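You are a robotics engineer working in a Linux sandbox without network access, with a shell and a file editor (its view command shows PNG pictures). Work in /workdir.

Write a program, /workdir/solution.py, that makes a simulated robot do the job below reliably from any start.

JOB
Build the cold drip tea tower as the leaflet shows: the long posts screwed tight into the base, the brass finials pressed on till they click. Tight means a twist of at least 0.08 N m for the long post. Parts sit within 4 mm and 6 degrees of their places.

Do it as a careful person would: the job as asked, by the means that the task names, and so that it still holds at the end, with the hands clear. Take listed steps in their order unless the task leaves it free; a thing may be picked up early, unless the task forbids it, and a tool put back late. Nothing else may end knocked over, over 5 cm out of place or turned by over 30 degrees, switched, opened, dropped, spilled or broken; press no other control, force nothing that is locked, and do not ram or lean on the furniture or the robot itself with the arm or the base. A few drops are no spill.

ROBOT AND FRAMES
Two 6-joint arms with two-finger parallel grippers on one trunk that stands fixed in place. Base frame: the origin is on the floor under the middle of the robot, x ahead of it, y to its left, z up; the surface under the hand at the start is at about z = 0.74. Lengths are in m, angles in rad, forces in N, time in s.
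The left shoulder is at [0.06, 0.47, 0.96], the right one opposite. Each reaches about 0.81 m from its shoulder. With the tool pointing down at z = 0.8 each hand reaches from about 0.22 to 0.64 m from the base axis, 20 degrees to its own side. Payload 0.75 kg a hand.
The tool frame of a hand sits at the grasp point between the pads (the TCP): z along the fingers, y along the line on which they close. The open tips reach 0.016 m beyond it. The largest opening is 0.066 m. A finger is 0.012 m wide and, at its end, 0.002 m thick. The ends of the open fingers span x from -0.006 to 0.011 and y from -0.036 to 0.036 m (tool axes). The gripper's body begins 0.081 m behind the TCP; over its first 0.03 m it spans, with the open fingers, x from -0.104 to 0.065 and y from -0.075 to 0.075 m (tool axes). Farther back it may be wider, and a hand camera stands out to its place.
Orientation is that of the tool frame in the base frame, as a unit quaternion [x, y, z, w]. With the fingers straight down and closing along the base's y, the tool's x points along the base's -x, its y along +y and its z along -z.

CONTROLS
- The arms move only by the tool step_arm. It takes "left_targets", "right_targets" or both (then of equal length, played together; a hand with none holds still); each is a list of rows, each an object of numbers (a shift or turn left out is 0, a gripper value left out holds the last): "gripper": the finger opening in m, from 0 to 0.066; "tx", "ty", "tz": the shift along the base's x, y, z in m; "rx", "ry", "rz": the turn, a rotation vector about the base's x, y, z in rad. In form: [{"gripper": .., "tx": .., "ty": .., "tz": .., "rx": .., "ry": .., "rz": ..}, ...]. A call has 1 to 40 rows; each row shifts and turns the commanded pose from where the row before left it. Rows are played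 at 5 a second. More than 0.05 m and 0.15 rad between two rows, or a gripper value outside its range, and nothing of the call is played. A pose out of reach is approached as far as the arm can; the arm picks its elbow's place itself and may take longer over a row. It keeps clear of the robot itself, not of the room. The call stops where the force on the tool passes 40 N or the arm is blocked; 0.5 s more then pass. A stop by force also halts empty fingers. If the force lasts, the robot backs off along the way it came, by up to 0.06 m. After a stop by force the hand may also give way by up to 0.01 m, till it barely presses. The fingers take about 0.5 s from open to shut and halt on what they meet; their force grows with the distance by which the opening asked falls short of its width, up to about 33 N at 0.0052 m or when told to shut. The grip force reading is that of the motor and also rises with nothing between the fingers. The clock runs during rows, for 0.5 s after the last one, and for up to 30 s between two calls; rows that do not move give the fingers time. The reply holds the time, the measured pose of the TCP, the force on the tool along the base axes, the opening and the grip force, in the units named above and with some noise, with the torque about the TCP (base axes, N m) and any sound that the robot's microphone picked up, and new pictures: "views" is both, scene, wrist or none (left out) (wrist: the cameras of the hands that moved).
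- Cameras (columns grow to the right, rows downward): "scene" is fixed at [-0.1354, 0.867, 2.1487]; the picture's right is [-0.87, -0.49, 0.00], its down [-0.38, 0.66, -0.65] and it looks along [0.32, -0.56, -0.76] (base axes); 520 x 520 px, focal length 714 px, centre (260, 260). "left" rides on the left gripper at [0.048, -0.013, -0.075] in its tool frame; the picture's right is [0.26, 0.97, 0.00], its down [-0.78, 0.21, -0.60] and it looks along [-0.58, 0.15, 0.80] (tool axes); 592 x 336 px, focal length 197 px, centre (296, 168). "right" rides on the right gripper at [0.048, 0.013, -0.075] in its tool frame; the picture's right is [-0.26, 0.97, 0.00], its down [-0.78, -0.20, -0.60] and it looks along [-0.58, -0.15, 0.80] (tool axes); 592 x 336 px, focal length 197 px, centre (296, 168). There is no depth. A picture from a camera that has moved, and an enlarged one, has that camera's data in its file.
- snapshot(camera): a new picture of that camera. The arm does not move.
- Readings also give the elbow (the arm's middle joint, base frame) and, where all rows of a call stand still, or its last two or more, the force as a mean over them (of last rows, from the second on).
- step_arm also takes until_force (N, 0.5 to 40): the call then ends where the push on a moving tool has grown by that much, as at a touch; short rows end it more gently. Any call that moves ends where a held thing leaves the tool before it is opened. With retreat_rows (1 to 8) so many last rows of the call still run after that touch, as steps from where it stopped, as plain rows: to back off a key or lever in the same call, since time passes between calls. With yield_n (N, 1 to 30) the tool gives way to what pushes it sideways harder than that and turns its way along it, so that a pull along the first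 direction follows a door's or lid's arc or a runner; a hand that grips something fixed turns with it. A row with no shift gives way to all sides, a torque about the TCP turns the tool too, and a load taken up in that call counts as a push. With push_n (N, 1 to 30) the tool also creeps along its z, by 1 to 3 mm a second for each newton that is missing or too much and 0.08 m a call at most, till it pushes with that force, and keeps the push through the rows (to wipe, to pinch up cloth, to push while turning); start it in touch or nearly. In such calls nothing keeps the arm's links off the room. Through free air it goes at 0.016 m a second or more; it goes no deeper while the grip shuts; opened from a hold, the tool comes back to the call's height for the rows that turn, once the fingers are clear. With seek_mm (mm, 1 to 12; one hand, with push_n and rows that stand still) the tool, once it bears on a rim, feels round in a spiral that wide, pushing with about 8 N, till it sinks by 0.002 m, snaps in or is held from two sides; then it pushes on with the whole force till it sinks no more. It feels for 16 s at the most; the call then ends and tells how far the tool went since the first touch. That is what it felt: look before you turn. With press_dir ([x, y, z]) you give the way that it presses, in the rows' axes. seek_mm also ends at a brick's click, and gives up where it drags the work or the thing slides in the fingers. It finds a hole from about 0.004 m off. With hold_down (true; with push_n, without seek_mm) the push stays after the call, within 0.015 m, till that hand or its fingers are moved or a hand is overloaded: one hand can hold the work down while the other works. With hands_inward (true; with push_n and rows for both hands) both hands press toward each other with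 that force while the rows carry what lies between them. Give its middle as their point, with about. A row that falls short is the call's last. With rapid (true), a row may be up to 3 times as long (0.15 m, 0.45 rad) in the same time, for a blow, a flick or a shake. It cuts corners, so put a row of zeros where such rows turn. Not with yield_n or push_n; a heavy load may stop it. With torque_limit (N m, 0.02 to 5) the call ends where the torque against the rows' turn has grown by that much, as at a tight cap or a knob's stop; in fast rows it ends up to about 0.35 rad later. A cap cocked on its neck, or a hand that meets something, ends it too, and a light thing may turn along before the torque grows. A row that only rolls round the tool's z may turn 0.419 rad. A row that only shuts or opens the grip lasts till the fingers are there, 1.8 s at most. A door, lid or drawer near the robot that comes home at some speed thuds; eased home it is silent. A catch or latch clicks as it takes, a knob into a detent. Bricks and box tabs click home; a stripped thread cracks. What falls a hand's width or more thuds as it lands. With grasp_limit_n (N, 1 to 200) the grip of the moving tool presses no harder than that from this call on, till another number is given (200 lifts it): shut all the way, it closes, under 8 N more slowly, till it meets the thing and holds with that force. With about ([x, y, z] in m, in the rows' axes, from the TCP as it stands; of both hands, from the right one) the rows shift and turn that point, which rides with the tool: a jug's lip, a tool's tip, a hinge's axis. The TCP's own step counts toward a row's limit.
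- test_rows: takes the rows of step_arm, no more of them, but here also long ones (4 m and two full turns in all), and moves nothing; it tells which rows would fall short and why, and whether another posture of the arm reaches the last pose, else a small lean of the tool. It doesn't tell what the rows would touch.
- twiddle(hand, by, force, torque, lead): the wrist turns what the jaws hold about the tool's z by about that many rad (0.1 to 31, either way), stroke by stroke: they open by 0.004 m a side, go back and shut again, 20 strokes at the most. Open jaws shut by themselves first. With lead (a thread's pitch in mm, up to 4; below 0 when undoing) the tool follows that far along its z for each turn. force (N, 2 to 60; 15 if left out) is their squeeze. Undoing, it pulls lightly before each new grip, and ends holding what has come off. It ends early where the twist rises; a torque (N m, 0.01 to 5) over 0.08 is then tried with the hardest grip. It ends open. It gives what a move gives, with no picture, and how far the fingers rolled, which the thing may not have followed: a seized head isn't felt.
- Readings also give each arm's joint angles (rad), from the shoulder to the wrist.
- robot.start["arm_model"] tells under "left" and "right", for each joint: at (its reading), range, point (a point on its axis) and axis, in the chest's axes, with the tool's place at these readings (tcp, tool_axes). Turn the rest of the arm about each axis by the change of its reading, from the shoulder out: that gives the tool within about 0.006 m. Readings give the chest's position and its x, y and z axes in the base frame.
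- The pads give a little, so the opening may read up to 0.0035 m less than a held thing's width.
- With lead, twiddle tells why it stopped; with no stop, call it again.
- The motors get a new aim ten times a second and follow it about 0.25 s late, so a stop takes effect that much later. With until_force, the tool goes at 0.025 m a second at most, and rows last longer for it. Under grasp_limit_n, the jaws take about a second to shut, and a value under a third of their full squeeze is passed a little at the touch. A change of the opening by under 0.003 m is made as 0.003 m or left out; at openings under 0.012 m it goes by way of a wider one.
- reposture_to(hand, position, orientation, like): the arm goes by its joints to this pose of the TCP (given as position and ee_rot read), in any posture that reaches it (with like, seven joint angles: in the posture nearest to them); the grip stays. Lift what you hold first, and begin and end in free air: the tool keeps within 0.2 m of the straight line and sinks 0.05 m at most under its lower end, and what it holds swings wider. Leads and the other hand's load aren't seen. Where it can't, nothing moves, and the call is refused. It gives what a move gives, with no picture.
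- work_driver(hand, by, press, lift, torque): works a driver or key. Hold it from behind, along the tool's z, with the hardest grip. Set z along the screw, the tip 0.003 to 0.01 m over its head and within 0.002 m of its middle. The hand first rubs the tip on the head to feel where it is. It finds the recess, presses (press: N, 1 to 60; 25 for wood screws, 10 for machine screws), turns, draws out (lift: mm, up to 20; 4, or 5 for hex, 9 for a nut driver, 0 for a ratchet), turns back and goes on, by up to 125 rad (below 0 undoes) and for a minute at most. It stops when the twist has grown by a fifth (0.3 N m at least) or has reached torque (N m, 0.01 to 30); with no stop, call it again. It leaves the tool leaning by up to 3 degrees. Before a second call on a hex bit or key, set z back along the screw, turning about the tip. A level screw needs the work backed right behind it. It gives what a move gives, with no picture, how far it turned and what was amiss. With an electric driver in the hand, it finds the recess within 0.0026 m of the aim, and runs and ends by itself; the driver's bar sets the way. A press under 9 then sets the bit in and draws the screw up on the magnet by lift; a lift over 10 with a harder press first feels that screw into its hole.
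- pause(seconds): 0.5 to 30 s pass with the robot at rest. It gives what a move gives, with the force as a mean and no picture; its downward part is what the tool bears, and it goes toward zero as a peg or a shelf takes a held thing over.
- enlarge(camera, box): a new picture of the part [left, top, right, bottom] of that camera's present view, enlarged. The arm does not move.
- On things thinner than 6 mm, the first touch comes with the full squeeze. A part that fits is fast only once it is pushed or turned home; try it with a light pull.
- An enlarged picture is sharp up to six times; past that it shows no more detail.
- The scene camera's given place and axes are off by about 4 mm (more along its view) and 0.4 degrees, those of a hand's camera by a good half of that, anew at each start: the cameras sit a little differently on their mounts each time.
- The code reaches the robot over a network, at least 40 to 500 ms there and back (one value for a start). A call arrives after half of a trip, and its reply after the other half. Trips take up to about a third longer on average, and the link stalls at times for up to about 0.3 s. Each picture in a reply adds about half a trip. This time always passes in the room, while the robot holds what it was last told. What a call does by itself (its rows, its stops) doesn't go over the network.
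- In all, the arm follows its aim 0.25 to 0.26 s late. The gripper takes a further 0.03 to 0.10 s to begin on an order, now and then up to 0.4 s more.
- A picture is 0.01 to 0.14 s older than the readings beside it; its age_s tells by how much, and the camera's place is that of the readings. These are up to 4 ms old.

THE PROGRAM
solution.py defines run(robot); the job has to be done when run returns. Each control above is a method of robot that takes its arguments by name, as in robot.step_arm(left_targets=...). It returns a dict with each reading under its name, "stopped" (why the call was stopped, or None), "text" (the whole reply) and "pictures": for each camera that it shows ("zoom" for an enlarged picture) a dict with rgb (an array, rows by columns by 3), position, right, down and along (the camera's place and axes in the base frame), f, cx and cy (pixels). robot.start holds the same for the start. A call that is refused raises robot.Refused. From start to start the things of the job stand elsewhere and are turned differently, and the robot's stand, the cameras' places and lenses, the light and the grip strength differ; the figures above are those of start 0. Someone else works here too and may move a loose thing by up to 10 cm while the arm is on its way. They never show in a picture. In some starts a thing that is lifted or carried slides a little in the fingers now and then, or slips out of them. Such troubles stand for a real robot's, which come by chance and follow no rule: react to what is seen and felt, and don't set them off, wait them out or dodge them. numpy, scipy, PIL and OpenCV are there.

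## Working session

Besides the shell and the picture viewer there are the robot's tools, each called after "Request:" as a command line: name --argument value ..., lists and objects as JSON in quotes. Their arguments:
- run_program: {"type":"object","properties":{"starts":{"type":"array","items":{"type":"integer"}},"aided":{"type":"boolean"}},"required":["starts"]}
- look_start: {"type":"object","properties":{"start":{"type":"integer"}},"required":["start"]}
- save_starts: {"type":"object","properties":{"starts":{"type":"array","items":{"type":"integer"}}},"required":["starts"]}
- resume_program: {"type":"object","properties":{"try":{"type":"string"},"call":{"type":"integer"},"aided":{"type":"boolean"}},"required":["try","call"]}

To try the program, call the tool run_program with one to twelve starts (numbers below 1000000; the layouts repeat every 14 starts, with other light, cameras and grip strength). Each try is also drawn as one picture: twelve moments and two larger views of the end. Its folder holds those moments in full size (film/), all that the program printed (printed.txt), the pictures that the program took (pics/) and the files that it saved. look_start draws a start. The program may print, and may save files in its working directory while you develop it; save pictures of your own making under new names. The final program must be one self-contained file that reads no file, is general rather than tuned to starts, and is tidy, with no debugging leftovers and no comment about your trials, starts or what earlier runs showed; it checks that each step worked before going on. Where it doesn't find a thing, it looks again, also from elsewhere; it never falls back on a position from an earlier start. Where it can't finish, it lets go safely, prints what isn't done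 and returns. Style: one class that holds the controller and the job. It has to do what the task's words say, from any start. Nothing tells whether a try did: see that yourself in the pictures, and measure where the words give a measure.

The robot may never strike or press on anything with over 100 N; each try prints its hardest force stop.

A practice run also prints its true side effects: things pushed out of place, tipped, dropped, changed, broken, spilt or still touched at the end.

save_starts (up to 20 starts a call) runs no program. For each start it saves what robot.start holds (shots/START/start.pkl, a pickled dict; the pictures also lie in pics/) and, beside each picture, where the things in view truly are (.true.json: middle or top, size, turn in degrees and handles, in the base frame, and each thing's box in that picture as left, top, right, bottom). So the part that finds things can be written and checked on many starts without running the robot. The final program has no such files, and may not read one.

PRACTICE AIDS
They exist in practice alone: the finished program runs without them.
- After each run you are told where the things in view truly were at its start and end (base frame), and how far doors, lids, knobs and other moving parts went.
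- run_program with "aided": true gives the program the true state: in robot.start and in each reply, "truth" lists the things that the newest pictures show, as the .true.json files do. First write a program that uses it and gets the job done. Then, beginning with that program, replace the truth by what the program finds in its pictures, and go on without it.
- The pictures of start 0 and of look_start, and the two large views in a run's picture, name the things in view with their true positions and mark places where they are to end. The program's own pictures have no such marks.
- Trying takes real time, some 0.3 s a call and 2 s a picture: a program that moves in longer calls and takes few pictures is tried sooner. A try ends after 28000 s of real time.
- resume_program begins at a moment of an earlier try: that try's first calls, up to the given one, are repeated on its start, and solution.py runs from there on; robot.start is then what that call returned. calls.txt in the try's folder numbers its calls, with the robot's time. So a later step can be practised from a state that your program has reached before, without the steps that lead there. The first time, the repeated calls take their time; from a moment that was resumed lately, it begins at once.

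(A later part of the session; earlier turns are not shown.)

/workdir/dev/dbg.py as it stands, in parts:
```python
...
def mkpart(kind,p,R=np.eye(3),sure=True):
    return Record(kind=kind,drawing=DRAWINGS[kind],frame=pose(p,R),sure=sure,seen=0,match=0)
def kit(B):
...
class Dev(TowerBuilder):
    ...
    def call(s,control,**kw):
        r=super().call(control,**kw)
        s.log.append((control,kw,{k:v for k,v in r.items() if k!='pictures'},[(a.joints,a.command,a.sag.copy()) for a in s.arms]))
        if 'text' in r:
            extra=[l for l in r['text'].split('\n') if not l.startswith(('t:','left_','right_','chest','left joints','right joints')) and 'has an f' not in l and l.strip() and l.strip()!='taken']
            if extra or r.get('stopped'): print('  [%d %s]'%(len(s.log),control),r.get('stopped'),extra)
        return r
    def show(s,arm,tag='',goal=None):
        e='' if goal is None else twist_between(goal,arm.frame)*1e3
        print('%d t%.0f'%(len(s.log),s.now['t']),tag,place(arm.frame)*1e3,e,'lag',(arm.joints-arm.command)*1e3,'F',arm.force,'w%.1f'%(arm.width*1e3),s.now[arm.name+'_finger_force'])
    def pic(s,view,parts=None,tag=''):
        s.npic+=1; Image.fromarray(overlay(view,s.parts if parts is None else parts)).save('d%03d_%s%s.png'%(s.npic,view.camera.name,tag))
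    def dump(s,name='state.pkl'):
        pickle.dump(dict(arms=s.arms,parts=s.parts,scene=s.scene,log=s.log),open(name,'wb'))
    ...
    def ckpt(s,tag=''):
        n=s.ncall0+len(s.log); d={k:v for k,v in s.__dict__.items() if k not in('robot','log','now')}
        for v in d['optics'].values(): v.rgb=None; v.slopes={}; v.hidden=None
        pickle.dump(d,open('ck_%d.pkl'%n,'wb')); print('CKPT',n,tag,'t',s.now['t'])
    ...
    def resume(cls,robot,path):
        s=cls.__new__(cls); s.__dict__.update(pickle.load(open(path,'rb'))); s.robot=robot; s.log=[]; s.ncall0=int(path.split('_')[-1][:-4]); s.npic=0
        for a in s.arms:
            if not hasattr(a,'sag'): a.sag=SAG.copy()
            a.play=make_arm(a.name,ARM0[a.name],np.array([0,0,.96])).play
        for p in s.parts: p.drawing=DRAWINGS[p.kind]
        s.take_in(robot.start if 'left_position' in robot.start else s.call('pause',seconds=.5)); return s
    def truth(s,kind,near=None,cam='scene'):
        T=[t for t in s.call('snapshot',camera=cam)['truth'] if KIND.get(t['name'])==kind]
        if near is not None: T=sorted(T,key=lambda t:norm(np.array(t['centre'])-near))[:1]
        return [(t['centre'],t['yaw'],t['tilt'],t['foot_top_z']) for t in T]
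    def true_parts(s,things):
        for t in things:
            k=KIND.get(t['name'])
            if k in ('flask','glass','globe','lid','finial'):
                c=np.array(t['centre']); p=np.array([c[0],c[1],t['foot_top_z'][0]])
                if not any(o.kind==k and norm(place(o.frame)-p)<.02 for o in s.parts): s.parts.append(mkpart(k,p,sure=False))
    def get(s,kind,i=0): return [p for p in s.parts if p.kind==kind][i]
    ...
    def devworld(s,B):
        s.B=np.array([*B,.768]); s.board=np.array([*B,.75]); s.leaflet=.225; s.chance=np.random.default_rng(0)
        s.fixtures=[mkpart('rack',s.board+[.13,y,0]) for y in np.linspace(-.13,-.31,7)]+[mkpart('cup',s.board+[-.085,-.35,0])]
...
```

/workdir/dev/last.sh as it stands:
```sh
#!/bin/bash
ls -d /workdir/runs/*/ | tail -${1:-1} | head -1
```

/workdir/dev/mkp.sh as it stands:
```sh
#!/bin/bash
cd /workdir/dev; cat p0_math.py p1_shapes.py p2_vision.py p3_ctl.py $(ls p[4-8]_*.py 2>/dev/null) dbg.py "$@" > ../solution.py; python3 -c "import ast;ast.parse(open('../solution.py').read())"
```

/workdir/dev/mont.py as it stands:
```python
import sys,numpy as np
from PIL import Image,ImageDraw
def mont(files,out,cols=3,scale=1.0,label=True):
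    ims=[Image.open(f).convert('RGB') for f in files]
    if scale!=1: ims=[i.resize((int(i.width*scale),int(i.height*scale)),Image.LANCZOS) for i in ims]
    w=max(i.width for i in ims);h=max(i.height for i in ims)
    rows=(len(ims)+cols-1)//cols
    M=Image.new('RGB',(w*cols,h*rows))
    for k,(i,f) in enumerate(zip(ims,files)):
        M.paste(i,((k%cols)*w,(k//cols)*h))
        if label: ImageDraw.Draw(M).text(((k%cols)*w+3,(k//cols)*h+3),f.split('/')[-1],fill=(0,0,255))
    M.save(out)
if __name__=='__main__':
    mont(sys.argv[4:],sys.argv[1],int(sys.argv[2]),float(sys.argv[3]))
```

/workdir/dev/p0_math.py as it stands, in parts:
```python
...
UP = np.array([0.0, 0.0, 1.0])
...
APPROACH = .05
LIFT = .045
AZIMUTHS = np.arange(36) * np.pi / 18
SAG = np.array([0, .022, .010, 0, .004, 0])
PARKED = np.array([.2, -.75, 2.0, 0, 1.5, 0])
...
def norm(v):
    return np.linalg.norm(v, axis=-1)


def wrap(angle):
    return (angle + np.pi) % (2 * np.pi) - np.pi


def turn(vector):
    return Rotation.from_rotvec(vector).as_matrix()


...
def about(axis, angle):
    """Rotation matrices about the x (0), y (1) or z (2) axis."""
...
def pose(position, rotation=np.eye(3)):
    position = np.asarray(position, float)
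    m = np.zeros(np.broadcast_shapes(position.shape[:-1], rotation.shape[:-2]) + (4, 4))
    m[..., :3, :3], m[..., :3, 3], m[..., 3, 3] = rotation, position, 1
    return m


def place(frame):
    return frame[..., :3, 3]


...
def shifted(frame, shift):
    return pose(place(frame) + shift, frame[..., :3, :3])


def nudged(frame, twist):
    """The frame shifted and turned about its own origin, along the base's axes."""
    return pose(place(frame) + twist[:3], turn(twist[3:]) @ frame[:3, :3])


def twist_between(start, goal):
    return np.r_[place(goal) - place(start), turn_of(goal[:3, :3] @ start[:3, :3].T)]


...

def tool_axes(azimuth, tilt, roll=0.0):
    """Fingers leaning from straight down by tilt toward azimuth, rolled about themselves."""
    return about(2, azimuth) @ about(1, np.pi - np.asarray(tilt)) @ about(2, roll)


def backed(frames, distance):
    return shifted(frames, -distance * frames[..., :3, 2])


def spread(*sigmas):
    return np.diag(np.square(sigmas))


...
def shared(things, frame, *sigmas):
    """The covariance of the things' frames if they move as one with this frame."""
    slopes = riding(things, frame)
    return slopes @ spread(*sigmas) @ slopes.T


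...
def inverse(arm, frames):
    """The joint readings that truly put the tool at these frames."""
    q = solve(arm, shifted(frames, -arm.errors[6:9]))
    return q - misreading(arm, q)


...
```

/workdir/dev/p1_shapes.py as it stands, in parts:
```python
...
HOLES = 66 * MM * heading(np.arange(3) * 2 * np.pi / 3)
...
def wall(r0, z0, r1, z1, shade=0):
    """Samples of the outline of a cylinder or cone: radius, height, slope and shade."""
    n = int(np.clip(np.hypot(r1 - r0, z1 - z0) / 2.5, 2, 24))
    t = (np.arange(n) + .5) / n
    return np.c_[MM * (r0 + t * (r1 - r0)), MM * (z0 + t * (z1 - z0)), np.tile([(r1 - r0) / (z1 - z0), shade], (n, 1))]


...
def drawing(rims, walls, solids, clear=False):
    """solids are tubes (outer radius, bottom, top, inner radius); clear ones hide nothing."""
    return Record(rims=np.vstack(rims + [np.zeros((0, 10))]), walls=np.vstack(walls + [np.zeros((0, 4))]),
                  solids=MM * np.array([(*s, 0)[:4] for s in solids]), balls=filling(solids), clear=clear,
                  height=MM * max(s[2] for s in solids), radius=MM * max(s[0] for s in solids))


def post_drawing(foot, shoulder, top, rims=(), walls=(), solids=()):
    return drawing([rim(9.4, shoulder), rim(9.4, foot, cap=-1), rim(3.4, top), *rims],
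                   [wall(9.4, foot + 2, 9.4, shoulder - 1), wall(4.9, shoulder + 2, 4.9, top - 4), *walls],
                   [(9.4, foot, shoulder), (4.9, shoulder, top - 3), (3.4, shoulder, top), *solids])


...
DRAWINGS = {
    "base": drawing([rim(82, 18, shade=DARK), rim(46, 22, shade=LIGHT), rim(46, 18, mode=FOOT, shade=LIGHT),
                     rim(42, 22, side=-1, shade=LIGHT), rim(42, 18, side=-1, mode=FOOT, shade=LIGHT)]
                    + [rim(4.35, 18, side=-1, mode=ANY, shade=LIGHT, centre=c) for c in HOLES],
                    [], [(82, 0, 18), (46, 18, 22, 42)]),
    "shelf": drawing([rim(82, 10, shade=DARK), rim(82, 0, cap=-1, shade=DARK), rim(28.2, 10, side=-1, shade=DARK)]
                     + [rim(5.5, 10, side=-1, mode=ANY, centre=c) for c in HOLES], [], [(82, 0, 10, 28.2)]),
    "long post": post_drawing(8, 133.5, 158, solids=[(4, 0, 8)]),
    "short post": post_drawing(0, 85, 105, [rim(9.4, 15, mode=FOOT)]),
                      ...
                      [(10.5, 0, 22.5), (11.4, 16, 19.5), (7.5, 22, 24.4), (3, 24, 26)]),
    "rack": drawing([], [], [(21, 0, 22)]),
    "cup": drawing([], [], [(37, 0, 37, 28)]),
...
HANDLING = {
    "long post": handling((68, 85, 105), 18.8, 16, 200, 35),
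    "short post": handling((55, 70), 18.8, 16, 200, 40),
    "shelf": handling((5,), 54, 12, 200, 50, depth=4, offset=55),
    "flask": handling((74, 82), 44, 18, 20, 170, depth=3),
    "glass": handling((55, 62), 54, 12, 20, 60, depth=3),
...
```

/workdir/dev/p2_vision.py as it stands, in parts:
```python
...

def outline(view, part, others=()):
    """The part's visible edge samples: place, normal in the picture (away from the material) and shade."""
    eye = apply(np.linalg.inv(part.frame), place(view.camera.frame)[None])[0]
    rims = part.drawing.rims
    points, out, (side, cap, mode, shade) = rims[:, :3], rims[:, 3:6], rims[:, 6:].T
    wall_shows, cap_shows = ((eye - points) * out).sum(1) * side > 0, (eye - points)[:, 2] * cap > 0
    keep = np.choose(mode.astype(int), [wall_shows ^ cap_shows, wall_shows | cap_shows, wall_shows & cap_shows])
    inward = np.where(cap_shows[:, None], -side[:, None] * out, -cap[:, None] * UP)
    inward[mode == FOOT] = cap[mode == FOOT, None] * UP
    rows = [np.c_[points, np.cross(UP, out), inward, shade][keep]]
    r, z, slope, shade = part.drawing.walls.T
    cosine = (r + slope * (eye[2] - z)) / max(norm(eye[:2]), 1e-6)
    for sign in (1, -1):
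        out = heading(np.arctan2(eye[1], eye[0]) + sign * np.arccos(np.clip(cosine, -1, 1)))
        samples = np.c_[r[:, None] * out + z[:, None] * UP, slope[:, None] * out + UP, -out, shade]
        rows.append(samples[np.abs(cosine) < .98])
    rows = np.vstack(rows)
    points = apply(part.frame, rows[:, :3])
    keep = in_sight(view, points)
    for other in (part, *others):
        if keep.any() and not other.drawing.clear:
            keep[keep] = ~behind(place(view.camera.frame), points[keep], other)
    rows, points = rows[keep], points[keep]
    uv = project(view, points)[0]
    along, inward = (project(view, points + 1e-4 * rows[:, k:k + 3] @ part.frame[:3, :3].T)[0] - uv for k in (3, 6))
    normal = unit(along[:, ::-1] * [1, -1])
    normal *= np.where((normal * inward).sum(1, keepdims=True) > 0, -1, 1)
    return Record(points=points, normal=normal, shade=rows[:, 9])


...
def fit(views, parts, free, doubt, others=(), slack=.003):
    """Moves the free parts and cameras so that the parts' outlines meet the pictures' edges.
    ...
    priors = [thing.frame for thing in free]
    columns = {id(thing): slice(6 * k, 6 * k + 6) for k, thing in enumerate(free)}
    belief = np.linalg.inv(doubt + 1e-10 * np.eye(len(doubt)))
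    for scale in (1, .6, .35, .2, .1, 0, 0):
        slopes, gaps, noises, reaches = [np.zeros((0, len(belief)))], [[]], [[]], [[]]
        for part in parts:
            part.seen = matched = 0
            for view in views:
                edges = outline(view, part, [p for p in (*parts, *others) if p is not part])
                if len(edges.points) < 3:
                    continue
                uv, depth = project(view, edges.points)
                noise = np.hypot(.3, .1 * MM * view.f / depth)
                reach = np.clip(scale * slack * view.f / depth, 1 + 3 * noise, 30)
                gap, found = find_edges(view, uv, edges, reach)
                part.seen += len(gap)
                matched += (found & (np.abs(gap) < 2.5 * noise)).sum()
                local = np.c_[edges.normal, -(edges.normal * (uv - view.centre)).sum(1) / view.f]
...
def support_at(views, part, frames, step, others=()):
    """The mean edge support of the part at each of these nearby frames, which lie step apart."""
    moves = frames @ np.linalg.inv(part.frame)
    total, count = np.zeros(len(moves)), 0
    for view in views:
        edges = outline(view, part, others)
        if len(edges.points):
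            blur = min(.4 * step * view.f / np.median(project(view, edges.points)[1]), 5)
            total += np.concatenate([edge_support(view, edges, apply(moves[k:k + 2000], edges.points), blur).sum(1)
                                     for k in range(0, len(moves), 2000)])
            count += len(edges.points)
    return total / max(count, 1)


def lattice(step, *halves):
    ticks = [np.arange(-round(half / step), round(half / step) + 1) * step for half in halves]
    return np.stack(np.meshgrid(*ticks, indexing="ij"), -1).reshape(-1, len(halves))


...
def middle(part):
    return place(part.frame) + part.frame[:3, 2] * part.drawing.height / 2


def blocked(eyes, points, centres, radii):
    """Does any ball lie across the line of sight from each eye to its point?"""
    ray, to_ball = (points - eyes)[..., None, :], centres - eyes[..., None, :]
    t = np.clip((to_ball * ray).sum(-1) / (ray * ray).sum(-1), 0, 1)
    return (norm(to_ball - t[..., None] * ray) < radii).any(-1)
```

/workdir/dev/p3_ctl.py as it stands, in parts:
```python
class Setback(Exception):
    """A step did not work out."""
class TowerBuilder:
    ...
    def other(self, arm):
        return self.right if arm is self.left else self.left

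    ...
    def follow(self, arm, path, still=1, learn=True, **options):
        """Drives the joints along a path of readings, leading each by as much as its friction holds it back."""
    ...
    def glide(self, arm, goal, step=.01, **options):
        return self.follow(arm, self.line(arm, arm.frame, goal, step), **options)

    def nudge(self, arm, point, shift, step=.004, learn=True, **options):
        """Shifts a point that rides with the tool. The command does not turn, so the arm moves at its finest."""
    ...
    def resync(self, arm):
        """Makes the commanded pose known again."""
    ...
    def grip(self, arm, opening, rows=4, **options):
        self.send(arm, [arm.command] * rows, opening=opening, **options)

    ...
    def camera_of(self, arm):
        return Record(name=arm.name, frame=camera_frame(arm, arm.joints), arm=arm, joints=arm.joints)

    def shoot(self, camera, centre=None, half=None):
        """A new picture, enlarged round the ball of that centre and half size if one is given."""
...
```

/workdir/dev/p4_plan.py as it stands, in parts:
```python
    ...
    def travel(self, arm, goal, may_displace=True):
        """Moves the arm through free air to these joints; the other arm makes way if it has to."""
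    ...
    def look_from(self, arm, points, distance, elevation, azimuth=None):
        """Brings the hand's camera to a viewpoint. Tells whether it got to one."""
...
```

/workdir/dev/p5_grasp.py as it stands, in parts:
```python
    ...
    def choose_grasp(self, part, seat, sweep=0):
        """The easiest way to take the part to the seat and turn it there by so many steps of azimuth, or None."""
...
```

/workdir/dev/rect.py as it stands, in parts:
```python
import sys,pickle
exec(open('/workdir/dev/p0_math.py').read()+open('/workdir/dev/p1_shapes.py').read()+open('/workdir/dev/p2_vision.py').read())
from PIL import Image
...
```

```bash
cd /workdir/dev; cat > p6_carry.py <<'E'
    # ------------------------------------------------------------ taking

    def around(self, part):
        return [other for other in self.parts + self.fixtures if other is not part and other.frame is not None]

    def locate(self, views, part, reach):
        """Finds a resting part anew within reach of where it was. Tells whether it is there."""
        before, step = part.frame, reach / 8
        frames = shifted(before, lattice(step, reach, reach, 0))
        part.frame = frames[support_at(views, part, frames, step, self.around(part)).argmax()]
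        fit(views, [part], [part], spread(.003, .003, .0005, .005, .005, .05), self.around(part), slack=1.5 * step)
        if part.seen < 15 or part.match < .55:
            part.frame = before
            return False
        return True

    def close_up(self, arm, part):
        size = part.drawing
        return self.shoot(self.camera_of(arm), middle(part), max(size.height / 2, size.radius) + .02)

    def take(self, grasp, part):
        arm, how = grasp.arm, HANDLING[part.kind]
        self.travel(arm, inverse(arm, backed(part.frame @ grasp.tool, APPROACH)))
        self.resync(arm)
        self.grip(arm, how.opening, rows=1)
        view = self.close_up(arm, part)
        if not self.locate([view], part, .008):
            raise Setback(f"the {part.kind} is not where it was")
        self.glide(arm, backed(part.frame @ grasp.tool, .02))
        for back in (.015, 0, 0):
            miss = place(backed(part.frame @ grasp.tool, back)) - place(arm.frame)
            if norm(miss) > .001:
                self.nudge(arm, place(arm.frame), miss)
        self.grip(arm, 0, rows=1, grasp_limit_n=how.squeeze)
        if abs(arm.width - how.width) > .007:
            raise Setback(f"the {part.kind} is not between the fingers")
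        arm.held, part.sure = part, False
        arm.hold = np.linalg.inv(arm.frame) @ part.frame
        self.nudge(arm, place(arm.frame), LIFT * UP, step=.006)

    def inspect(self, arm, views):
        """Searches how the part has slid in the fingers."""
        part, axes = arm.held, arm.frame[:3, :3]
        trials = lattice(.002, .016, .006, .008)
        turns = turn(np.outer(trials[:, 2] / .05, axes[:, 1]))
        along = part.frame[:3, 2]
        shifts = np.outer(trials[:, 0], along) + np.outer(trials[:, 1], np.cross(along, axes[:, 1]))
        frames = pose(place(arm.frame) + shifts, turns) @ shifted(part.frame, -place(arm.frame))
        support = support_at(views, part, frames, .002, self.around(part))
        part.frame = frames[(support - norm(trials)).argmax()]
        fit(views, [part], [part], shared([part], arm.frame, *IN_HAND), self.around(part))
        arm.hold = np.linalg.inv(arm.frame) @ part.frame
        return part.seen > 15 and part.match > .5

    # ------------------------------------------------------------ putting

    def tower(self):
        return [part for part in self.parts if part.seated]

    def observe(self, arm, targets, centre, half, watcher=None):
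        """Measures the held part and the tower against each other, as seen by the hand and by a watcher."""
        part, tower = arm.held, self.tower()
        own = self.camera_of(arm)
        views = [self.shoot(own, centre, half + .02)]
        doubts = [shared([own, part], arm.frame, *[.0012] * 3, *[.003] * 3) + block_diag(
                      spread(*[.0001] * 3, *[.0005] * 3), shared([part], arm.frame, *IN_HAND)),
                  shared(tower, tower[0].frame, .001, .001, .0001, .001, .001, .01)
                  + block_diag(*[shared([p], p.frame, *[.0002] * 3, *[.002] * 3) for p in tower])]
        free = [own, part, *tower]
        if watcher:
            free.append(self.camera_of(watcher))
            views.append(self.shoot(free[-1], centre, half))
            doubts.append(spread(*[.0015] * 3, *[.005] * 3))
        before = own.frame
        fit(views, [part, *targets], free, block_diag(*doubts), self.parts, slack=.004)
        hand = own.frame @ np.linalg.inv(before) @ arm.frame
        arm.hold = np.linalg.inv(hand) @ part.frame
        return views

E
python3 - <<'E'
def sub(f,a,b):
    s=open(f).read(); assert s.count(a)==1,(f,a,s.count(a)); open(f,'w').write(s.replace(a,b))
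sub('p0_math.py','LIFT = .045\n','LIFT = .045\nIN_HAND = (.0015, .0005, .0015, .012, .03, .012)\n')
sub('p2_vision.py','edges = outline(view, part, [p for p in (*parts, *others) if p is not part])\n                if len(edges.points) < 3','edges = outline(view, part, hiders(view, part, others or parts))\n                if len(edges.points) < 3')
sub('p2_vision.py','def outline(view, part, others=()):','''def hiders(view, part, others):
    """Those of the others that may come between the camera and the part."""
    others = [other for other in others if other is not part and other.frame is not None and not other.drawing.clear]
    reach = [np.hypot(p.drawing.radius, p.drawing.height / 2) for p in (part, *others)]
    return [other for other, size in zip(others, reach[1:])
            if blocked(place(view.camera.frame), middle(part), middle(other)[None], size + reach[0])]


def outline(view, part, others=()):''')
sub('p2_vision.py','edges = outline(view, part, others)\n        if len(edges.points):\n            blur','edges = outline(view, part, hiders(view, part, others))\n        if len(edges.points):\n            blur')
sub('dbg.py','sure=sure,seen=0,match=0)','sure=sure,seen=0,match=0,seated=kind=="base")')
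sub('dbg.py',"        for p in s.parts: p.drawing=DRAWINGS[p.kind]\n","        for p in s.parts+getattr(s,'fixtures',[]):\n            p.drawing=DRAWINGS[p.kind]\n            if not hasattr(p,'seated'): p.seated=p.kind=='base'\n")
sub('dbg.py',"    def dump(s","""    def shoot(s,*a,**k):
        s.last=super().shoot(*a,**k); return s.last
    def tshow(s,part,tag=''):
        t=s.truth(part.kind,middle(part)); print('   truth',tag,part.kind,t,'est mid',middle(part)*1e3,'z0 %.1f'%(place(part.frame)[2]*1e3),'lean',part.frame[:2,2]*1e3)
    def dump(s""")
E
cat > e7.py <<'E'
def run(robot):
    b=Dev.resume(robot,'/workdir/runs/007_start6/ck_30.pkl'); b.devworld((.435,.01)); b.true_parts(b.call('snapshot',camera='scene')['truth'])
    for a in b.arms: b.resync(a)
    base=b.parts[0]; part=b.get('long post',0); seat=shifted(base.frame,HOLES[2]+.010*UP)
    g=b.choose_grasp(part,seat,9); arm=g.arm; print(g)
    b.take(g,part); b.pic(b.last,[part],'pre'); print('locate',part.seen,part.match); b.show(arm,'lifted'); b.tshow(part)
    v=b.close_up(arm,part); print('inspect',b.inspect(arm,[v]),part.seen,part.match); b.pic(v,[part],'held'); b.tshow(part)
    hover=shifted(seat,.035*UP)@pose(np.zeros(3),about(2,g.spin))
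    b.travel(arm,inverse(arm,hover@np.linalg.inv(arm.hold))); b.show(arm,'hover')
    w=b.other(arm); tip=place(seat)+.008*UP
    print(b.look_from(w,[tip,tip+.03*UP],.2,.35,np.arctan2(arm.frame[1,1],arm.frame[0,1])))
    b.ckpt('hover')
    for k in range(2):
        vs=b.observe(arm,[base],tip+.015*UP,.05,w); print(part.seen,part.match,base.seen,base.match,place(base.frame)*1e3,place(part.frame)*1e3,part.frame[:2,2]*1e3)
        if k==0:
            for v in vs: b.pic(v,[part,base])
    b.tshow(part); b.dump()
    v=b.shoot(b.camera_of(w),place(part.frame),.02); b.pic(v,[part],'stud'); pickle.dump((v,part.frame),open('stud.pkl','wb'))
E
bash mkp.sh e7.py
```

```text
(no output)
```

Request:
resume_program --try "007_start6" --call 30 --aided true

```text
start 6: the program ran to its end; ended at 116 s after 24 calls; force stops 0; side effects: dt long0 is still touched; picture: runs/016_start6/film.png
truly, at the start (base frame, m): ring shelf middle [0.52, 0.315, 0.767], turned -90.0 degrees; ring shelf middle [0.34, 0.215, 0.767], turned -90.0 degrees; short post middle [0.47, -0.14, 0.802], turned -90.0 degrees; short post middle [0.47, -0.21, 0.802], turned -90.0 degrees; short post middle [0.47, -0.28, 0.802], turned -90.0 degrees; tea flask middle [0.298, -0.155, 0.795], turned -57.0 degrees; leaf glass middle [0.479, -0.359, 0.786], turned 92.0 degrees; water globe middle [0.285, -0.414, 0.803], turned 63.0 degrees; globe lid middle [0.513, 0.175, 0.765], turned 132.0 degrees; long post middle [0.565, -0.14, 0.836], turned 90.0 degrees; brass finial middle [0.585, 0.163, 0.763], turned 53.0 degrees; long post middle [0.565, -0.21, 0.836], turned 90.0 degrees; brass finial middle [0.58, 0.115, 0.763], turned 90.0 degrees; long post middle [0.565,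 -0.28, 0.836], turned 90.0 degrees; brass finial middle [0.58, 0.055, 0.763], turned 90.0 degrees; wiper cage middle [0.47, -0.8, 0.775], turned -90.0 degrees
truly, at the end (base frame, m): ring shelf middle [0.52, 0.315, 0.767], turned -90.0 degrees; ring shelf middle [0.34, 0.215, 0.767], turned -90.0 degrees; short post middle [0.47, -0.14, 0.802], turned -90.0 degrees; short post middle [0.47, -0.21, 0.802], turned -90.0 degrees; short post middle [0.47, -0.28, 0.802], turned -90.0 degrees; leaf glass middle [0.479, -0.359, 0.786], turned 92.0 degrees; water globe middle [0.285, -0.414, 0.803], turned 63.0 degrees; globe lid middle [0.513, 0.175, 0.765], turned 132.0 degrees; long post middle [0.402, -0.045, 0.877], turned 170.0 degrees; brass finial middle [0.585, 0.163, 0.763], turned 53.0 degrees; long post middle [0.565, -0.21, 0.836], turned 90.0 degrees; brass finial middle [0.58, 0.115, 0.763], turned 90.0 degrees; long post middle [0.565, -0.28, 0.836], turned 90.0 degrees; brass finial middle [0.58, 0.055, 0.763], turned 90.0 degrees; tower base middle [0.435, 0.01, 0.761], turned -90.0 degrees; drip tower board middle [0.435, 0.01, 0.765], turned -90.0 degrees
0., -0.,  0., -0., -0., -0.,  0.,  0., -0., -0.,  0., -0.,  0.,  0.,  0.,  0.,  0.,  0.],
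       [ 0.,  0., -0.,  0., -0., -0., -0., -0.,  0., -0., -0.,  0.,  0.,  0., -0., -0.,  0.,  0.],
       [-0., -0.,  0.,  0., -0., -0., -0.,  0.,  0.,  0.,  0.,  0.,  0., -0., -0.,  0.,  0., -0.],
       [ 0., -0., -0., -0., -0.,  0.,  0.,  0., -0.,  0.,  0.,  0., -0.,  0., -0.,  0.,  0.,  0.],
       [ 0.,  0., -0., -0.,  0., -0., -0., -0.,  0., -0.,  0., -0., -0., -0.,  0., -0., -0., -0.],
       [-0., -0.,  0.,  0.,  0., -0.,  0.,  0., -0.,  0.,  0., -0.,  0.,  0., -0.,  0., -0.,  0.],
       [-0., -0., -0.,  0., -0., -0.,  0.,  0., -0.,  0.,  0.,  0.,  0.,  0., -0., -0.,  0., -0.],
       [-0., -0.,  0., -0., -0.,  0., -0.,  0., -0.,  0.,  0.,  0., -0.,  0., -0.,  0., -0.,  0.]]), rest=array([[-0.,  0.,  0., -0.,  0.,  0.],
       [ 0.,  0.,  0., -0.,  0.,  0.]]), joints=array([-0.2, -0.8,  2. , -0. ,  1.5,  0. ]), command=array([-0.2, -0.8,  2. , -0. ,  1.5,  0. ]), opening=0.066, width=0.0659, held=None, hold=None, lens=array([[-0.3, -0.8, -0.6,  0. ],
       [ 1. , -0.2, -0.2,  0. ],
       [ 0. , -0.6,  0.8, -0.1],
       [ 0. ,  0. ,  0. ,  1. ]]), force=array([-0.3, -1. ,  0. ]), frame=array([[-0.9,  0.2,  0.4,  0.2],
       [ 0.2,  1. , -0.1, -0.5],
       [-0.4, -0. , -0.9,  1.1],
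       [ 0. ,  0. ,  0. ,  1. ]]), sag=array([0., 0., 0., 0., 0., 0.]), play=array([0., 0., 0., 0., 0., 0.])), cost=np.float64(0.8746842214084056), tool=array([[-0.9,  0.2,  0.5,  0. ],
       [ 0.2,  1. , -0.1,  0. ],
       [-0.5,  0. , -0.9,  0.1],
       [ 0. ,  0. ,  0. ,  1. ]]), spin=np.float64(-4.886921905584122))
locate 73 0.9178082191780822
13 t103 lifted [ 566.5 -141.3  867.3]  lag [-6.  43.4 13.6  4.   4.7  0.3] F [ 0.4  0.9 -3.1] w17.4 23.1
   truth  long post [([0.564, -0.141, 0.879], 90.0, 0, [0.8, 0.958])] est mid [ 567.3 -139.8  878.9] z0 799.9 lean [11.6 10.4]
inspect True 27 0.7037037037037037
   truth  long post [([0.564, -0.141, 0.88], 90.0, 0, [0.8, 0.959])] est mid [ 562.2 -140.4  879. ] z0 800.1 lean [-54.7   9.7]
17 t109 hover [403.8 -44.4 864.5]  lag [-5.8 36.7 -2.4 -4.3 10.4  7.1] F [ 2.9  3.6 -1.3] w17.4 23.1
True
CKPT 48 hover t 114.9
47 0.9574468085106383 314 0.6942675159235668 [435.1   9.9 750. ] [401.2 -48.9 799.1] [12.4 43.2]
47 0.9787234042553191 315 0.6984126984126984 [435.2   9.8 750. ] [401.2 -49.  799.1] [13.6 46.8]
   truth  long post [([0.402, -0.045, 0.877], 170.0, 3, [0.798, 0.956])] est mid [402.3 -45.3 878. ] z0 799.1 lean [13.6 46.8]
```

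```bash
cd /workdir/runs/016_start6; python3 ../../dev/mont.py /tmp/m1.png 3 0.85 d0*.png
```

```text
(no output)
```

View /tmp/m1.png

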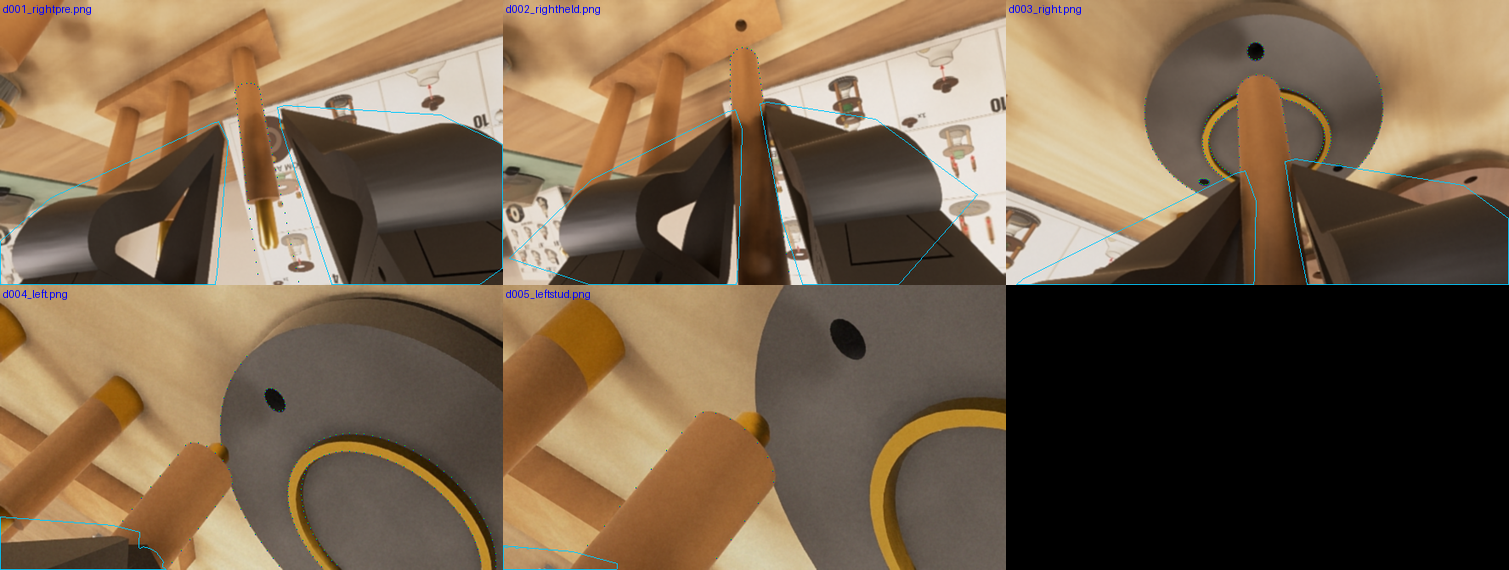

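```bash
cd /workdir/dev; python3 - <<'E'
def sub(f,a,b):
    s=open(f).read(); assert s.count(a)==1,(f,a,s.count(a)); open(f,'w').write(s.replace(a,b))
sub('p1_shapes.py','/ 2.5, 2, 24))','/ 2, 2, 50))')
sub('p1_shapes.py','post_drawing(8, 133.5, 158, solids=[(4, 0, 8)])','post_drawing(8, 133.5, 158, walls=[wall(3.9, 1.5, 3.9, 7)], solids=[(3.9, 0, 8)])')
sub('p1_shapes.py','[(21, 0, 22)]','[(21, 0, 15)]')
E
cat >> p6_carry.py <<'E'
    def miss(self, part, seat):
        """The twist that takes the part to the seat; only a shelf's turn about its axis matters."""
        twist = np.r_[place(seat) - place(part.frame), np.cross(part.frame[:3, 2], seat[:3, 2])]
        if part.kind == "shelf":
            twist[5] = wrap(3 * (yaw(seat) - yaw(part.frame))) / 3
        return twist

    def correct(self, arm, twist, least_turn=.012):
        """Moves the held part by this twist."""
        part = arm.held
        if norm(twist[3:]) > least_turn:
            return self.glide(arm, nudged(part.frame, twist) @ np.linalg.inv(arm.hold), step=.006)
        return self.nudge(arm, place(part.frame), twist[:3] * (np.abs(twist[:3]) > .0003))

E
python3 - <<'E'
s=open('/workdir/dev/p0_math.py').read()
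s=s.replace('def tool_axes(','def yaw(frame):\n    return np.arctan2(frame[1, 0], frame[0, 0])\n\n\ndef swung(frame, axis_point, angles):\n    """The frame turned by each of the angles about the upright axis through that point."""\n    return pose(axis_point, about(2, angles)) @ shifted(frame, -axis_point)\n\n\ndef tool_axes(')
open('/workdir/dev/p0_math.py','w').write(s)
E
cat > e8.py <<'E'
def run(robot):
    b=Dev.resume(robot,'/workdir/runs/016_start6/ck_48.pkl'); arm=b.right; w=b.left; base=b.parts[0]; part=arm.held
    def seat(h): return shifted(base.frame,base.frame[:3,:3]@HOLES[2]+(.018+h)*UP)
    def obs(h):
        vs=b.observe(arm,[base],place(seat(.008)),.04,w); m=b.miss(part,seat(h)); print('obs',part.seen,'%.2f'%part.match,base.seen,'%.2f'%base.match,place(base.frame)*1e3,'miss',m*1e3); return m,vs
    m,_=obs(.012); b.correct(arm,m)
    for k in range(4):
        m,vs=obs(.003)
        if norm(m[:2])<.0006 and abs(m[2])<.0015: break
        b.correct(arm,m,.02)
    b.tshow(part); b.show(arm,'above'); b.ckpt('above')
    for k in range(3):
        b.nudge(arm,place(part.frame),-.003*UP,learn=False); b.show(arm,'down z %.1f'%(place(part.frame)[2]*1e3))
    m,vs=obs(0); b.tshow(part)
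    for v in vs: b.pic(v,[part,base])
    b.ckpt('landed')
    P=place(seat(0)); T=arm.frame
    for k in range(3):
        b.follow(arm,inverse(arm,shifted(swung(T,P,-(k+np.arange(1,6)/5)*np.pi/6),-.002*UP)),learn=False); b.show(arm,'turned'); print(b.now['right_torque'],place(part.frame)*1e3)
    m,vs=obs(0); b.tshow(part); b.tshow(base)
    for v in vs: b.pic(v,[part,base])
    b.ckpt('turned')
E
bash mkp.sh e8.py
```

```text
(no output)
```

Request:
resume_program --try "016_start6" --call 48 --aided true

```text
start 6: the program ran to its end; ended at 129 s after 22 calls; force stops 0; side effects: dt long0 is still touched; picture: runs/017_start6/film.png
truly, at the start (base frame, m): ring shelf middle [0.52, 0.315, 0.767], turned -90.0 degrees; ring shelf middle [0.34, 0.215, 0.767], turned -90.0 degrees; short post middle [0.47, -0.14, 0.802], turned -90.0 degrees; short post middle [0.47, -0.21, 0.802], turned -90.0 degrees; short post middle [0.47, -0.28, 0.802], turned -90.0 degrees; tea flask middle [0.298, -0.155, 0.795], turned -57.0 degrees; leaf glass middle [0.479, -0.359, 0.786], turned 92.0 degrees; water globe middle [0.285, -0.414, 0.803], turned 63.0 degrees; globe lid middle [0.513, 0.175, 0.765], turned 132.0 degrees; long post middle [0.565, -0.14, 0.836], turned 90.0 degrees; brass finial middle [0.585, 0.163, 0.763], turned 53.0 degrees; long post middle [0.565, -0.21, 0.836], turned 90.0 degrees; brass finial middle [0.58, 0.115, 0.763], turned 90.0 degrees; long post middle [0.565, -0.28, 0.836], turned 90.0 degrees; brass finial middle [0.58, 0.055, 0.763], turned 90.0 degrees; wiper cage middle [0.47, -0.8, 0.775], turned -90.0 degrees
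truly, at the end (base frame, m): ring shelf middle [0.52, 0.315, 0.767], turned -90.0 degrees; ring shelf middle [0.34, 0.215, 0.767], turned -90.0 degrees; short post middle [0.47, -0.14, 0.802], turned -90.0 degrees; short post middle [0.47, -0.21, 0.802], turned -90.0 degrees; short post middle [0.47, -0.28, 0.802], turned -90.0 degrees; tea flask middle [0.298, -0.155, 0.795], turned -57.0 degrees; leaf glass middle [0.479, -0.359, 0.786], turned 92.0 degrees; water globe middle [0.285, -0.414, 0.803], turned 63.0 degrees; globe lid middle [0.513, 0.175, 0.765], turned 132.0 degrees; long post middle [0.403, -0.046, 0.843], turned 81.0 degrees; brass finial middle [0.585, 0.163, 0.763], turned 53.0 degrees; long post middle [0.565, -0.21, 0.836], turned 90.0 degrees; brass finial middle [0.58, 0.115, 0.763], turned 90.0 degrees; long post middle [0.565, -0.28, 0.836], turned 90.0 degrees; brass finial middle [0.58, 0.055, 0.763], turned 90.0 degrees; tower base middle [0.435, 0.011, 0.761], turned -90.0 degrees
obs 73 1.00 271 0.71 [435.3  10.1 750. ] miss [  1.    1.7 -19.2  39.1 -10.1  -0. ]
obs 82 0.98 232 0.69 [435.4  10.1 750. ] miss [-0.1 -0.  -9.7  8.1  4.1 -0. ]
obs 82 0.98 203 0.67 [435.4  10.1 750. ] miss [-0.5  0.2  0.3 22.8 -6.8 -0. ]
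   truth  long post [([0.403, -0.045, 0.849], 170.0, 1, [0.769, 0.928])] est mid [403.4 -45.4 849.6] z0 770.7 lean [ 7.2 23. ]
9 t119 above [403.8 -44.6 836.9]  lag [  8.3   8.   17.8 -11.7  -0.4  12.7] F [-1.7 -2.3 -0.2] w17.4 23.0
CKPT 57 above t 118.6
10 t120 down z 767.2 [404.  -44.  833.7]  lag [ 7.3  8.1 20.  -2.5 -1.4  1.7] F [-1.8 -2.9  0.8] w17.4 23.0
11 t121 down z 764.7 [403.8 -44.6 831.2]  lag [ 6.7  5.6 22.  -4.   5.2  2.1] F [-6.  -5.5  3.6] w17.4 23.2
12 t122 down z 764.6 [403.8 -44.8 831.1]  lag [-5.5 13.5  1.4  0.2  5.8 -4.8] F [-0.1 -1.   6.8] w17.4 23.2
obs 81 0.99 177 0.66 [435.7  10.4 749.9] miss [ 0.   0.2  3.   3.9  0.2 -0. ]
   truth  long post [([0.402, -0.046, 0.843], 170.0, 0, [0.764, 0.922])] est mid [402.7 -46.5 844. ] z0 765.0 lean [0.1 4.3]
CKPT 63 landed t 122.1
16 t125 turned [404.9 -45.6 830.9]  lag [-6.5  3.8 19.9  3.8 -2.8 -0.8] F [-1.6 -3.4  2.7] w17.4 23.5
[0.14, 0.07, 0.05] [403.2 -46.4 764.5]
17 t126 turned [405.7 -46.7 830.5]  lag [-8.5  4.2 19.2  5.6 -5.4 -1.8] F [-2.3 -3.7  2.2] w17.4 22.5
[0.14, -0.03, 0.0] [403.4 -46.4 764.1]
18 t128 turned [405.5 -48.1 830.1]  lag [-8.9  4.6 18.9 -2.  -4.4 -2.4] F [-1.3 -3.1  1.8] w17.4 22.8
[0.2, -0.11, 0.09] [403.3 -46.8 763.7]
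obs 81 0.99 227 0.65 [436.   10.3 749.9] miss [  1.3  -0.7   2.   -5.3 -17.3  -0. ]
   truth  long post [([0.403, -0.046, 0.843], 81.0, 0, [0.764, 0.922])] est mid [403.2 -46.6 844.9] z0 765.9 lean [18.5 -6.2]
   truth  base [([0.435, 0.011, 0.761], -90.0, 0, [0.75, 0.772])] est mid [436.   10.3 760.9] z0 749.9 lean [ 1.1 -0.9]
CKPT 70 turned t 128.2
```

```bash
cd /workdir/dev; cat > e9.py <<'E'
def run(robot):
    b=Dev.resume(robot,'/workdir/runs/017_start6/ck_70.pkl'); arm=b.right; w=b.left; base=b.parts[0]; part=arm.held
    P=place(base.frame)+base.frame[:3,:3]@HOLES[2]
    T=arm.frame; az=np.arctan2(T[1,2],T[0,2]); tilt=np.arccos(-T[2,2]); z=place(T)[2]; print(np.degrees(az),tilt,z)
    T=pose(np.r_[P[:2],z],tool_axes(az,tilt)); arm.held=None
    for k in range(16):
        b.grip(arm,.032,rows=1)
        b.follow(arm,inverse(arm,swung(T,P,np.linspace(0,np.pi/2,13)[1:]))); e0=twist_between(swung(T,P,np.pi/2),arm.frame)
        b.grip(arm,0,rows=1,grasp_limit_n=12); e1=twist_between(swung(T,P,np.pi/2),arm.frame); t0=np.array(b.now['right_torque'])
        b.follow(arm,inverse(arm,swung(T,P,np.linspace(np.pi/2,0,13)[1:])),learn=False)
        print(k,'t%.0f'%b.now['t'],e0*1e3,e1[:3]*1e3,twist_between(T,arm.frame)*1e3,'F',arm.force,'Tz',t0[2],b.now['right_torque'][2],b.now['right_finger_force'],arm.width)
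        if k%2 or k>8:
            tr=b.call('snapshot',camera='scene')['truth']; print('      ',[(t['centre'],t['yaw'],t['tilt']) for t in tr if t['name'] in('long post','tower base') and t['centre'][0]<.5])
        if k in (7,11): b.ckpt()
E
bash mkp.sh e9.py
```

```text
(no output)
```

Request:
resume_program --try "017_start6" --call 70 --aided true

```text
start 6: the program ran to its end; ended at 279 s after 75 calls; force stops 0; side effects: dt long0 is still touched; picture: runs/018_start6/film.png
truly, at the start (base frame, m): ring shelf middle [0.52, 0.315, 0.767], turned -90.0 degrees; ring shelf middle [0.34, 0.215, 0.767], turned -90.0 degrees; short post middle [0.47, -0.14, 0.802], turned -90.0 degrees; short post middle [0.47, -0.21, 0.802], turned -90.0 degrees; short post middle [0.47, -0.28, 0.802], turned -90.0 degrees; tea flask middle [0.298, -0.155, 0.795], turned -57.0 degrees; leaf glass middle [0.479, -0.359, 0.786], turned 92.0 degrees; water globe middle [0.285, -0.414, 0.803], turned 63.0 degrees; globe lid middle [0.513, 0.175, 0.765], turned 132.0 degrees; long post middle [0.565, -0.14, 0.836], turned 90.0 degrees; brass finial middle [0.585, 0.163, 0.763], turned 53.0 degrees; long post middle [0.565, -0.21, 0.836], turned 90.0 degrees; brass finial middle [0.58, 0.115, 0.763], turned 90.0 degrees; long post middle [0.565, -0.28, 0.836], turned 90.0 degrees; brass finial middle [0.58, 0.055, 0.763], turned 90.0 degrees; wiper cage middle [0.47, -0.8, 0.775], turned -90.0 degrees
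truly, at the end (base frame, m): ring shelf middle [0.52, 0.315, 0.767], turned -90.0 degrees; ring shelf middle [0.34, 0.215, 0.767], turned -90.0 degrees; short post middle [0.47, -0.14, 0.802], turned -90.0 degrees; short post middle [0.47, -0.21, 0.802], turned -90.0 degrees; short post middle [0.47, -0.28, 0.802], turned -90.0 degrees; tea flask middle [0.298, -0.155, 0.795], turned -57.0 degrees; leaf glass middle [0.479, -0.359, 0.786], turned 92.0 degrees; water globe middle [0.285, -0.414, 0.803], turned 63.0 degrees; globe lid middle [0.513, 0.175, 0.765], turned 132.0 degrees; long post middle [0.402, -0.048, 0.838], turned 176.0 degrees; brass finial middle [0.585, 0.163, 0.763], turned 53.0 degrees; long post middle [0.565, -0.21, 0.836], turned 90.0 degrees; brass finial middle [0.58, 0.115, 0.763], turned 90.0 degrees; long post middle [0.565, -0.28, 0.836], turned 90.0 degrees; brass finial middle [0.58, 0.055, 0.763], turned 90.0 degrees; tower base middle [0.434, 0.009, 0.761], turned -90.0 degrees
.1  7.2] [-0.1 -0.9 -0.2] [-0.5 -0.4 -0.7  2.6  5.7 -0.1] F [-1.4 -3.7  0. ] Tz 0.01 0.06 10.5 0.0178
       [([0.402, -0.046, 0.842], 83.0, 0), ([0.435, 0.011, 0.761], -90.0, 0)]
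4 t175 [0.4 0.4 0.5 2.4 1.2 3.3] [0.5 0.6 0.6] [ 0.9 -1.2  0.2  6.  -3.3 -5.9] F [-0.8 -3.   0.2] Tz 0.07 0.03 10.4 0.0178
5 t184 [-0.1 -0.3  0.9  1.1 -0.9 -4. ] [ 0.3 -0.5  0.6] [ 0.4 -0.7 -0.3  0.9  0.3  3.1] F [-1.8 -4.1  1.9] Tz 0.08 0.05 10.2 0.0178
       [([0.402, -0.046, 0.841], -97.0, 0), ([0.435, 0.011, 0.761], -90.0, 0)]
6 t194 [-0.9 -0.7 -0.8 -0.2 -1.9  1.9] [-0.  -0.2 -0.3] [ 0.4 -0.4 -1.  -0.1  4.3 -1. ] F [-2.7 -6.   1.6] Tz 0.03 0.08 9.4 0.0178
7 t203 [ 1.7  0.2  0.   0.5 -0.7 -2.4] [ 0.3  1.  -0.2] [ 1.  -1.3 -1.1  2.9  2.2 -4.8] F [-0.6 -4.7  0.1] Tz -0.08 0.04 11.0 0.0178
       [([0.402, -0.046, 0.84], 82.0, 0), ([0.435, 0.011, 0.761], -90.0, 0)]
CKPT 106  t 202.6
8 t212 [ 0.6  0.3  0.3 -0.9 -0.1  1.3] [0.3 0.6 0.6] [ 0.9 -0.9  0.2  1.5  0.4 -5. ] F [-1.8 -4.4  1.1] Tz -0.05 0.02 10.1 0.0178
9 t222 [ 0.1  0.3 -0.5 -0.8 -0.4  1.3] [-0.2  0.4 -0.3] [-0.1 -0.9 -0.6  6.7  0.8  0.5] F [-1.1 -4.1 -0.3] Tz 0.0 0.06 10.7 0.0178
       [([0.402, -0.046, 0.84], -98.0, 0), ([0.435, 0.011, 0.761], -90.0, 0)]
10 t231 [-0.4 -1.3  0.5  3.9 -2.4 -1.5] [-1.  -0.8  0.1] [ 0.6 -2.9 -1.3 -4.4  2.6 -2.2] F [-2.5 -6.4  0.1] Tz 0.01 0.45 11.4 0.0178
       [([0.403, -0.049, 0.839], 172.0, 0), ([0.435, 0.009, 0.761], -89.0, 0)]
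11 t240 [ 0.3  1.4  1.1 -0.   1.5  1.1] [1.5 0.7 1.3] [ 3.3 -4.   0.3 -0.1 -0.2 -9.5] F [-0.6 -4.2  1.8] Tz -0.03 0.08 10.1 0.0178
       [([0.402, -0.049, 0.839], 82.0, 0), ([0.435, 0.009, 0.761], -89.0, 0)]
CKPT 125  t 240.3
12 t250 [-1.1 -0.1  0.8 -2.9  0.6  1.3] [ 0.3 -0.8  0.5] [ 1.7 -2.9 -0.4 -0.3  1.1 -5. ] F [-3.4 -6.5  3.4] Tz 0.0 0.06 10.7 0.0178
       [([0.402, -0.048, 0.839], -8.0, 0), ([0.435, 0.009, 0.761], -89.0, 0)]
13 t260 [ 0.8  0.2  0.1  0.4  0.8 -1.7] [ 0.8  0.1 -0.5] [ 2.1 -3.5 -1.  -1.4  4.8 -5.2] F [-1.  -4.1  1.1] Tz -0.03 0.02 10.3 0.0178
       [([0.402, -0.048, 0.838], -98.0, 0), ([0.435, 0.009, 0.761], -89.0, 0)]
14 t269 [-0.3 -0.4  0.3 -1.  -0.6 -0.6] [ 0.5 -0.5 -0.3] [ 2.1 -3.1 -1.  -7.4  5.6 -2.4] F [-0.4 -6.7  1.2] Tz -0.04 0.18 11.2 0.0178
       [([0.402, -0.048, 0.838], 178.0, 0), ([0.435, 0.009, 0.761], -89.0, 0)]
15 t279 [-1.1 -0.3 -0.4  0.6  0.5  2.8] [ 0.1 -0.  -0.6] [ 3.9 -3.8 -1.  -3.4 -1.1 -4.1] F [-0.9 -6.4  0.7] Tz -0.06 0.14 11.2 0.0178
       [([0.402, -0.048, 0.838], 176.0, 0), ([0.434, 0.009, 0.761], -90.0, 0)]
```

```bash
cd /workdir; head -c 3000 $(bash dev/last.sh)printed.txt
```

```text
-22.787146920343094 0.4380287565836046 0.8302954008823271
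0 t138 [ 0.4  0.3 -0.3  7.2  1.5 -2.2] [ 0.3  0.3 -0.3] [ 0.7 -0.9 -0.7  0.7  6.7 -5.1] F [-1.3 -4.5 -0.3] Tz -0.03 0.06 10.4 0.0178
1 t148 [ 0.4 -0.4  1.  -3.   0.2  4.4] [0.4 0.1 0.7] [ 0.7 -0.8  0.1  3.4 -1.4 -3.7] F [-1.6 -4.9  2.2] Tz 0.03 0.07 11.2 0.0178
       [([0.402, -0.046, 0.842], -98.0, 0), ([0.435, 0.011, 0.761], -90.0, 0)]
2 t157 [-0.6  0.9  0.1 -1.6  1.5 -5.3] [0.1 0.4 0.3] [ 0.3 -0.9 -0.1  5.5  5.8  4.7] F [-0.3 -3.2  0.5] Tz 0.03 0.08 10.1 0.0178
3 t166 [-0.  -1.1 -0.1 -1.9 -0.1  7.2] [-0.1 -0.9 -0.2] [-0.5 -0.4 -0.7  2.6  5.7 -0.1] F [-1.4 -3.7  0. ] Tz 0.01 0.06 10.5 0.0178
       [([0.402, -0.046, 0.842], 83.0, 0), ([0.435, 0.011, 0.761], -90.0, 0)]
4 t175 [0.4 0.4 0.5 2.4 1.2 3.3] [0.5 0.6 0.6] [ 0.9 -1.2  0.2  6.  -3.3 -5.9] F [-0.8 -3.   0.2] Tz 0.07 0.03 10.4 0.0178
5 t184 [-0.1 -0.3  0.9  1.1 -0.9 -4. ] [ 0.3 -0.5  0.6] [ 0.4 -0.7 -0.3  0.9  0.3  3.1] F [-1.8 -4.1  1.9] Tz 0.08 0.05 10.2 0.0178
       [([0.402, -0.046, 0.841], -97.0, 0), ([0.435, 0.011, 0.761], -90.0, 0)]
6 t194 [-0.9 -0.7 -0.8 -0.2 -1.9  1.9] [-0.  -0.2 -0.3] [ 0.4 -0.4 -1.  -0.1  4.3 -1. ] F [-2.7 -6.   1.6] Tz 0.03 0.08 9.4 0.0178
7 t203 [ 1.7  0.2  0.   0.5 -0.7 -2.4] [ 0.3  1.  -0.2] [ 1.  -1.3 -1.1  2.9  2.2 -4.8] F [-0.6 -4.7  0.1] Tz -0.08 0.04 11.0 0.0178
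       [([0.402, -0.046, 0.84], 82.0, 0), ([0.435, 0.011, 0.761], -90.0, 0)]
CKPT 106  t 202.6
8 t212 [ 0.6  0.3  0.3 -0.9 -0.1  1.3] [0.3 0.6 0.6] [ 0.9 -0.9  0.2  1.5  0.4 -5. ] F [-1.8 -4.4  1.1] Tz -0.05 0.02 10.1 0.0178
9 t222 [ 0.1  0.3 -0.5 -0.8 -0.4  1.3] [-0.2  0.4 -0.3] [-0.1 -0.9 -0.6  6.7  0.8  0.5] F [-1.1 -4.1 -0.3] Tz 0.0 0.06 10.7 0.0178
       [([0.402, -0.046, 0.84], -98.0, 0), ([0.435, 0.011, 0.761], -90.0, 0)]
10 t231 [-0.4 -1.3  0.5  3.9 -2.4 -1.5] [-1.  -0.8  0.1] [ 0.6 -2.9 -1.3 -4.4  2.6 -2.2] F [-2.5 -6.4  0.1] Tz 0.01 0.45 11.4 0.0178
       [([0.403, -0.049, 0.839], 172.0, 0), ([0.435, 0.009, 0.761], -89.0, 0)]
11 t240 [ 0.3  1.4  1.1 -0.   1.5  1.1] [1.5 0.7 1.3] [ 3.3 -4.   0.3 -0.1 -0.2 -9.5] F [-0.6 -4.2  1.8] Tz -0.03 0.08 10.1 0.0178
       [([0.402, -0.049, 0.839], 82.0, 0), ([0.435, 0.009, 0.761], -89.0, 0)]
CKPT 125  t 240.3
12 t250 [-1.1 -0.1  0.8 -2.9  0.6  1.3] [ 0.3 -0.8  0.5] [ 1.7 -2.9 -0.4 -0.3  1.1 -5. ] F [-3.4 -6.5  3.4] Tz 0.0 0.06 10.7 0.0178
       [([0.402, -0.048, 0.839], -8.0, 0), ([0.435, 0.009, 0.761], -89.0, 0)]
13 t260 [ 0.8  0.2  0.1  0.4  0.8 -1.7] [ 0.8  0.1 -0.5] [ 2.1 -3.5 -1.  -1.4  4.8 -5.2] F [-1.  -4.1  1.1] Tz -0.03 0.02 10.3 0.0178
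       [([0.402, -0.048, 0.838], -98.0, 0), ([0.435, 0.009, 0.761], -89.0, 0)]
14 t269 [-0.3 -0.4  0.3 -1.  -0.6 -0.6] [ 0.5 -0.5 -0.3] [ 2.1 -3.1 -1.  -7.4  5.6 -2.4] F [-0.4 -6.7  1.2] Tz -0.04 0.18 11.2 0.0178
       [([0.402, -0.048, 0.838], 178.0, 0), ([0.435, 0.009, 0.761], -89.0, 0)]
15 t279 [-1.1 -0.3 -0.4  0.6  0.5  2.8] [ 0.1 -0.  -0.6] [ 3.9 -3.8 -1.  -3.4 -1.1 -4.1] F [-0.9 -6.4  0.7] Tz -0.06 0.14 11.2 0.0178
       [([0.402, -0.0
```

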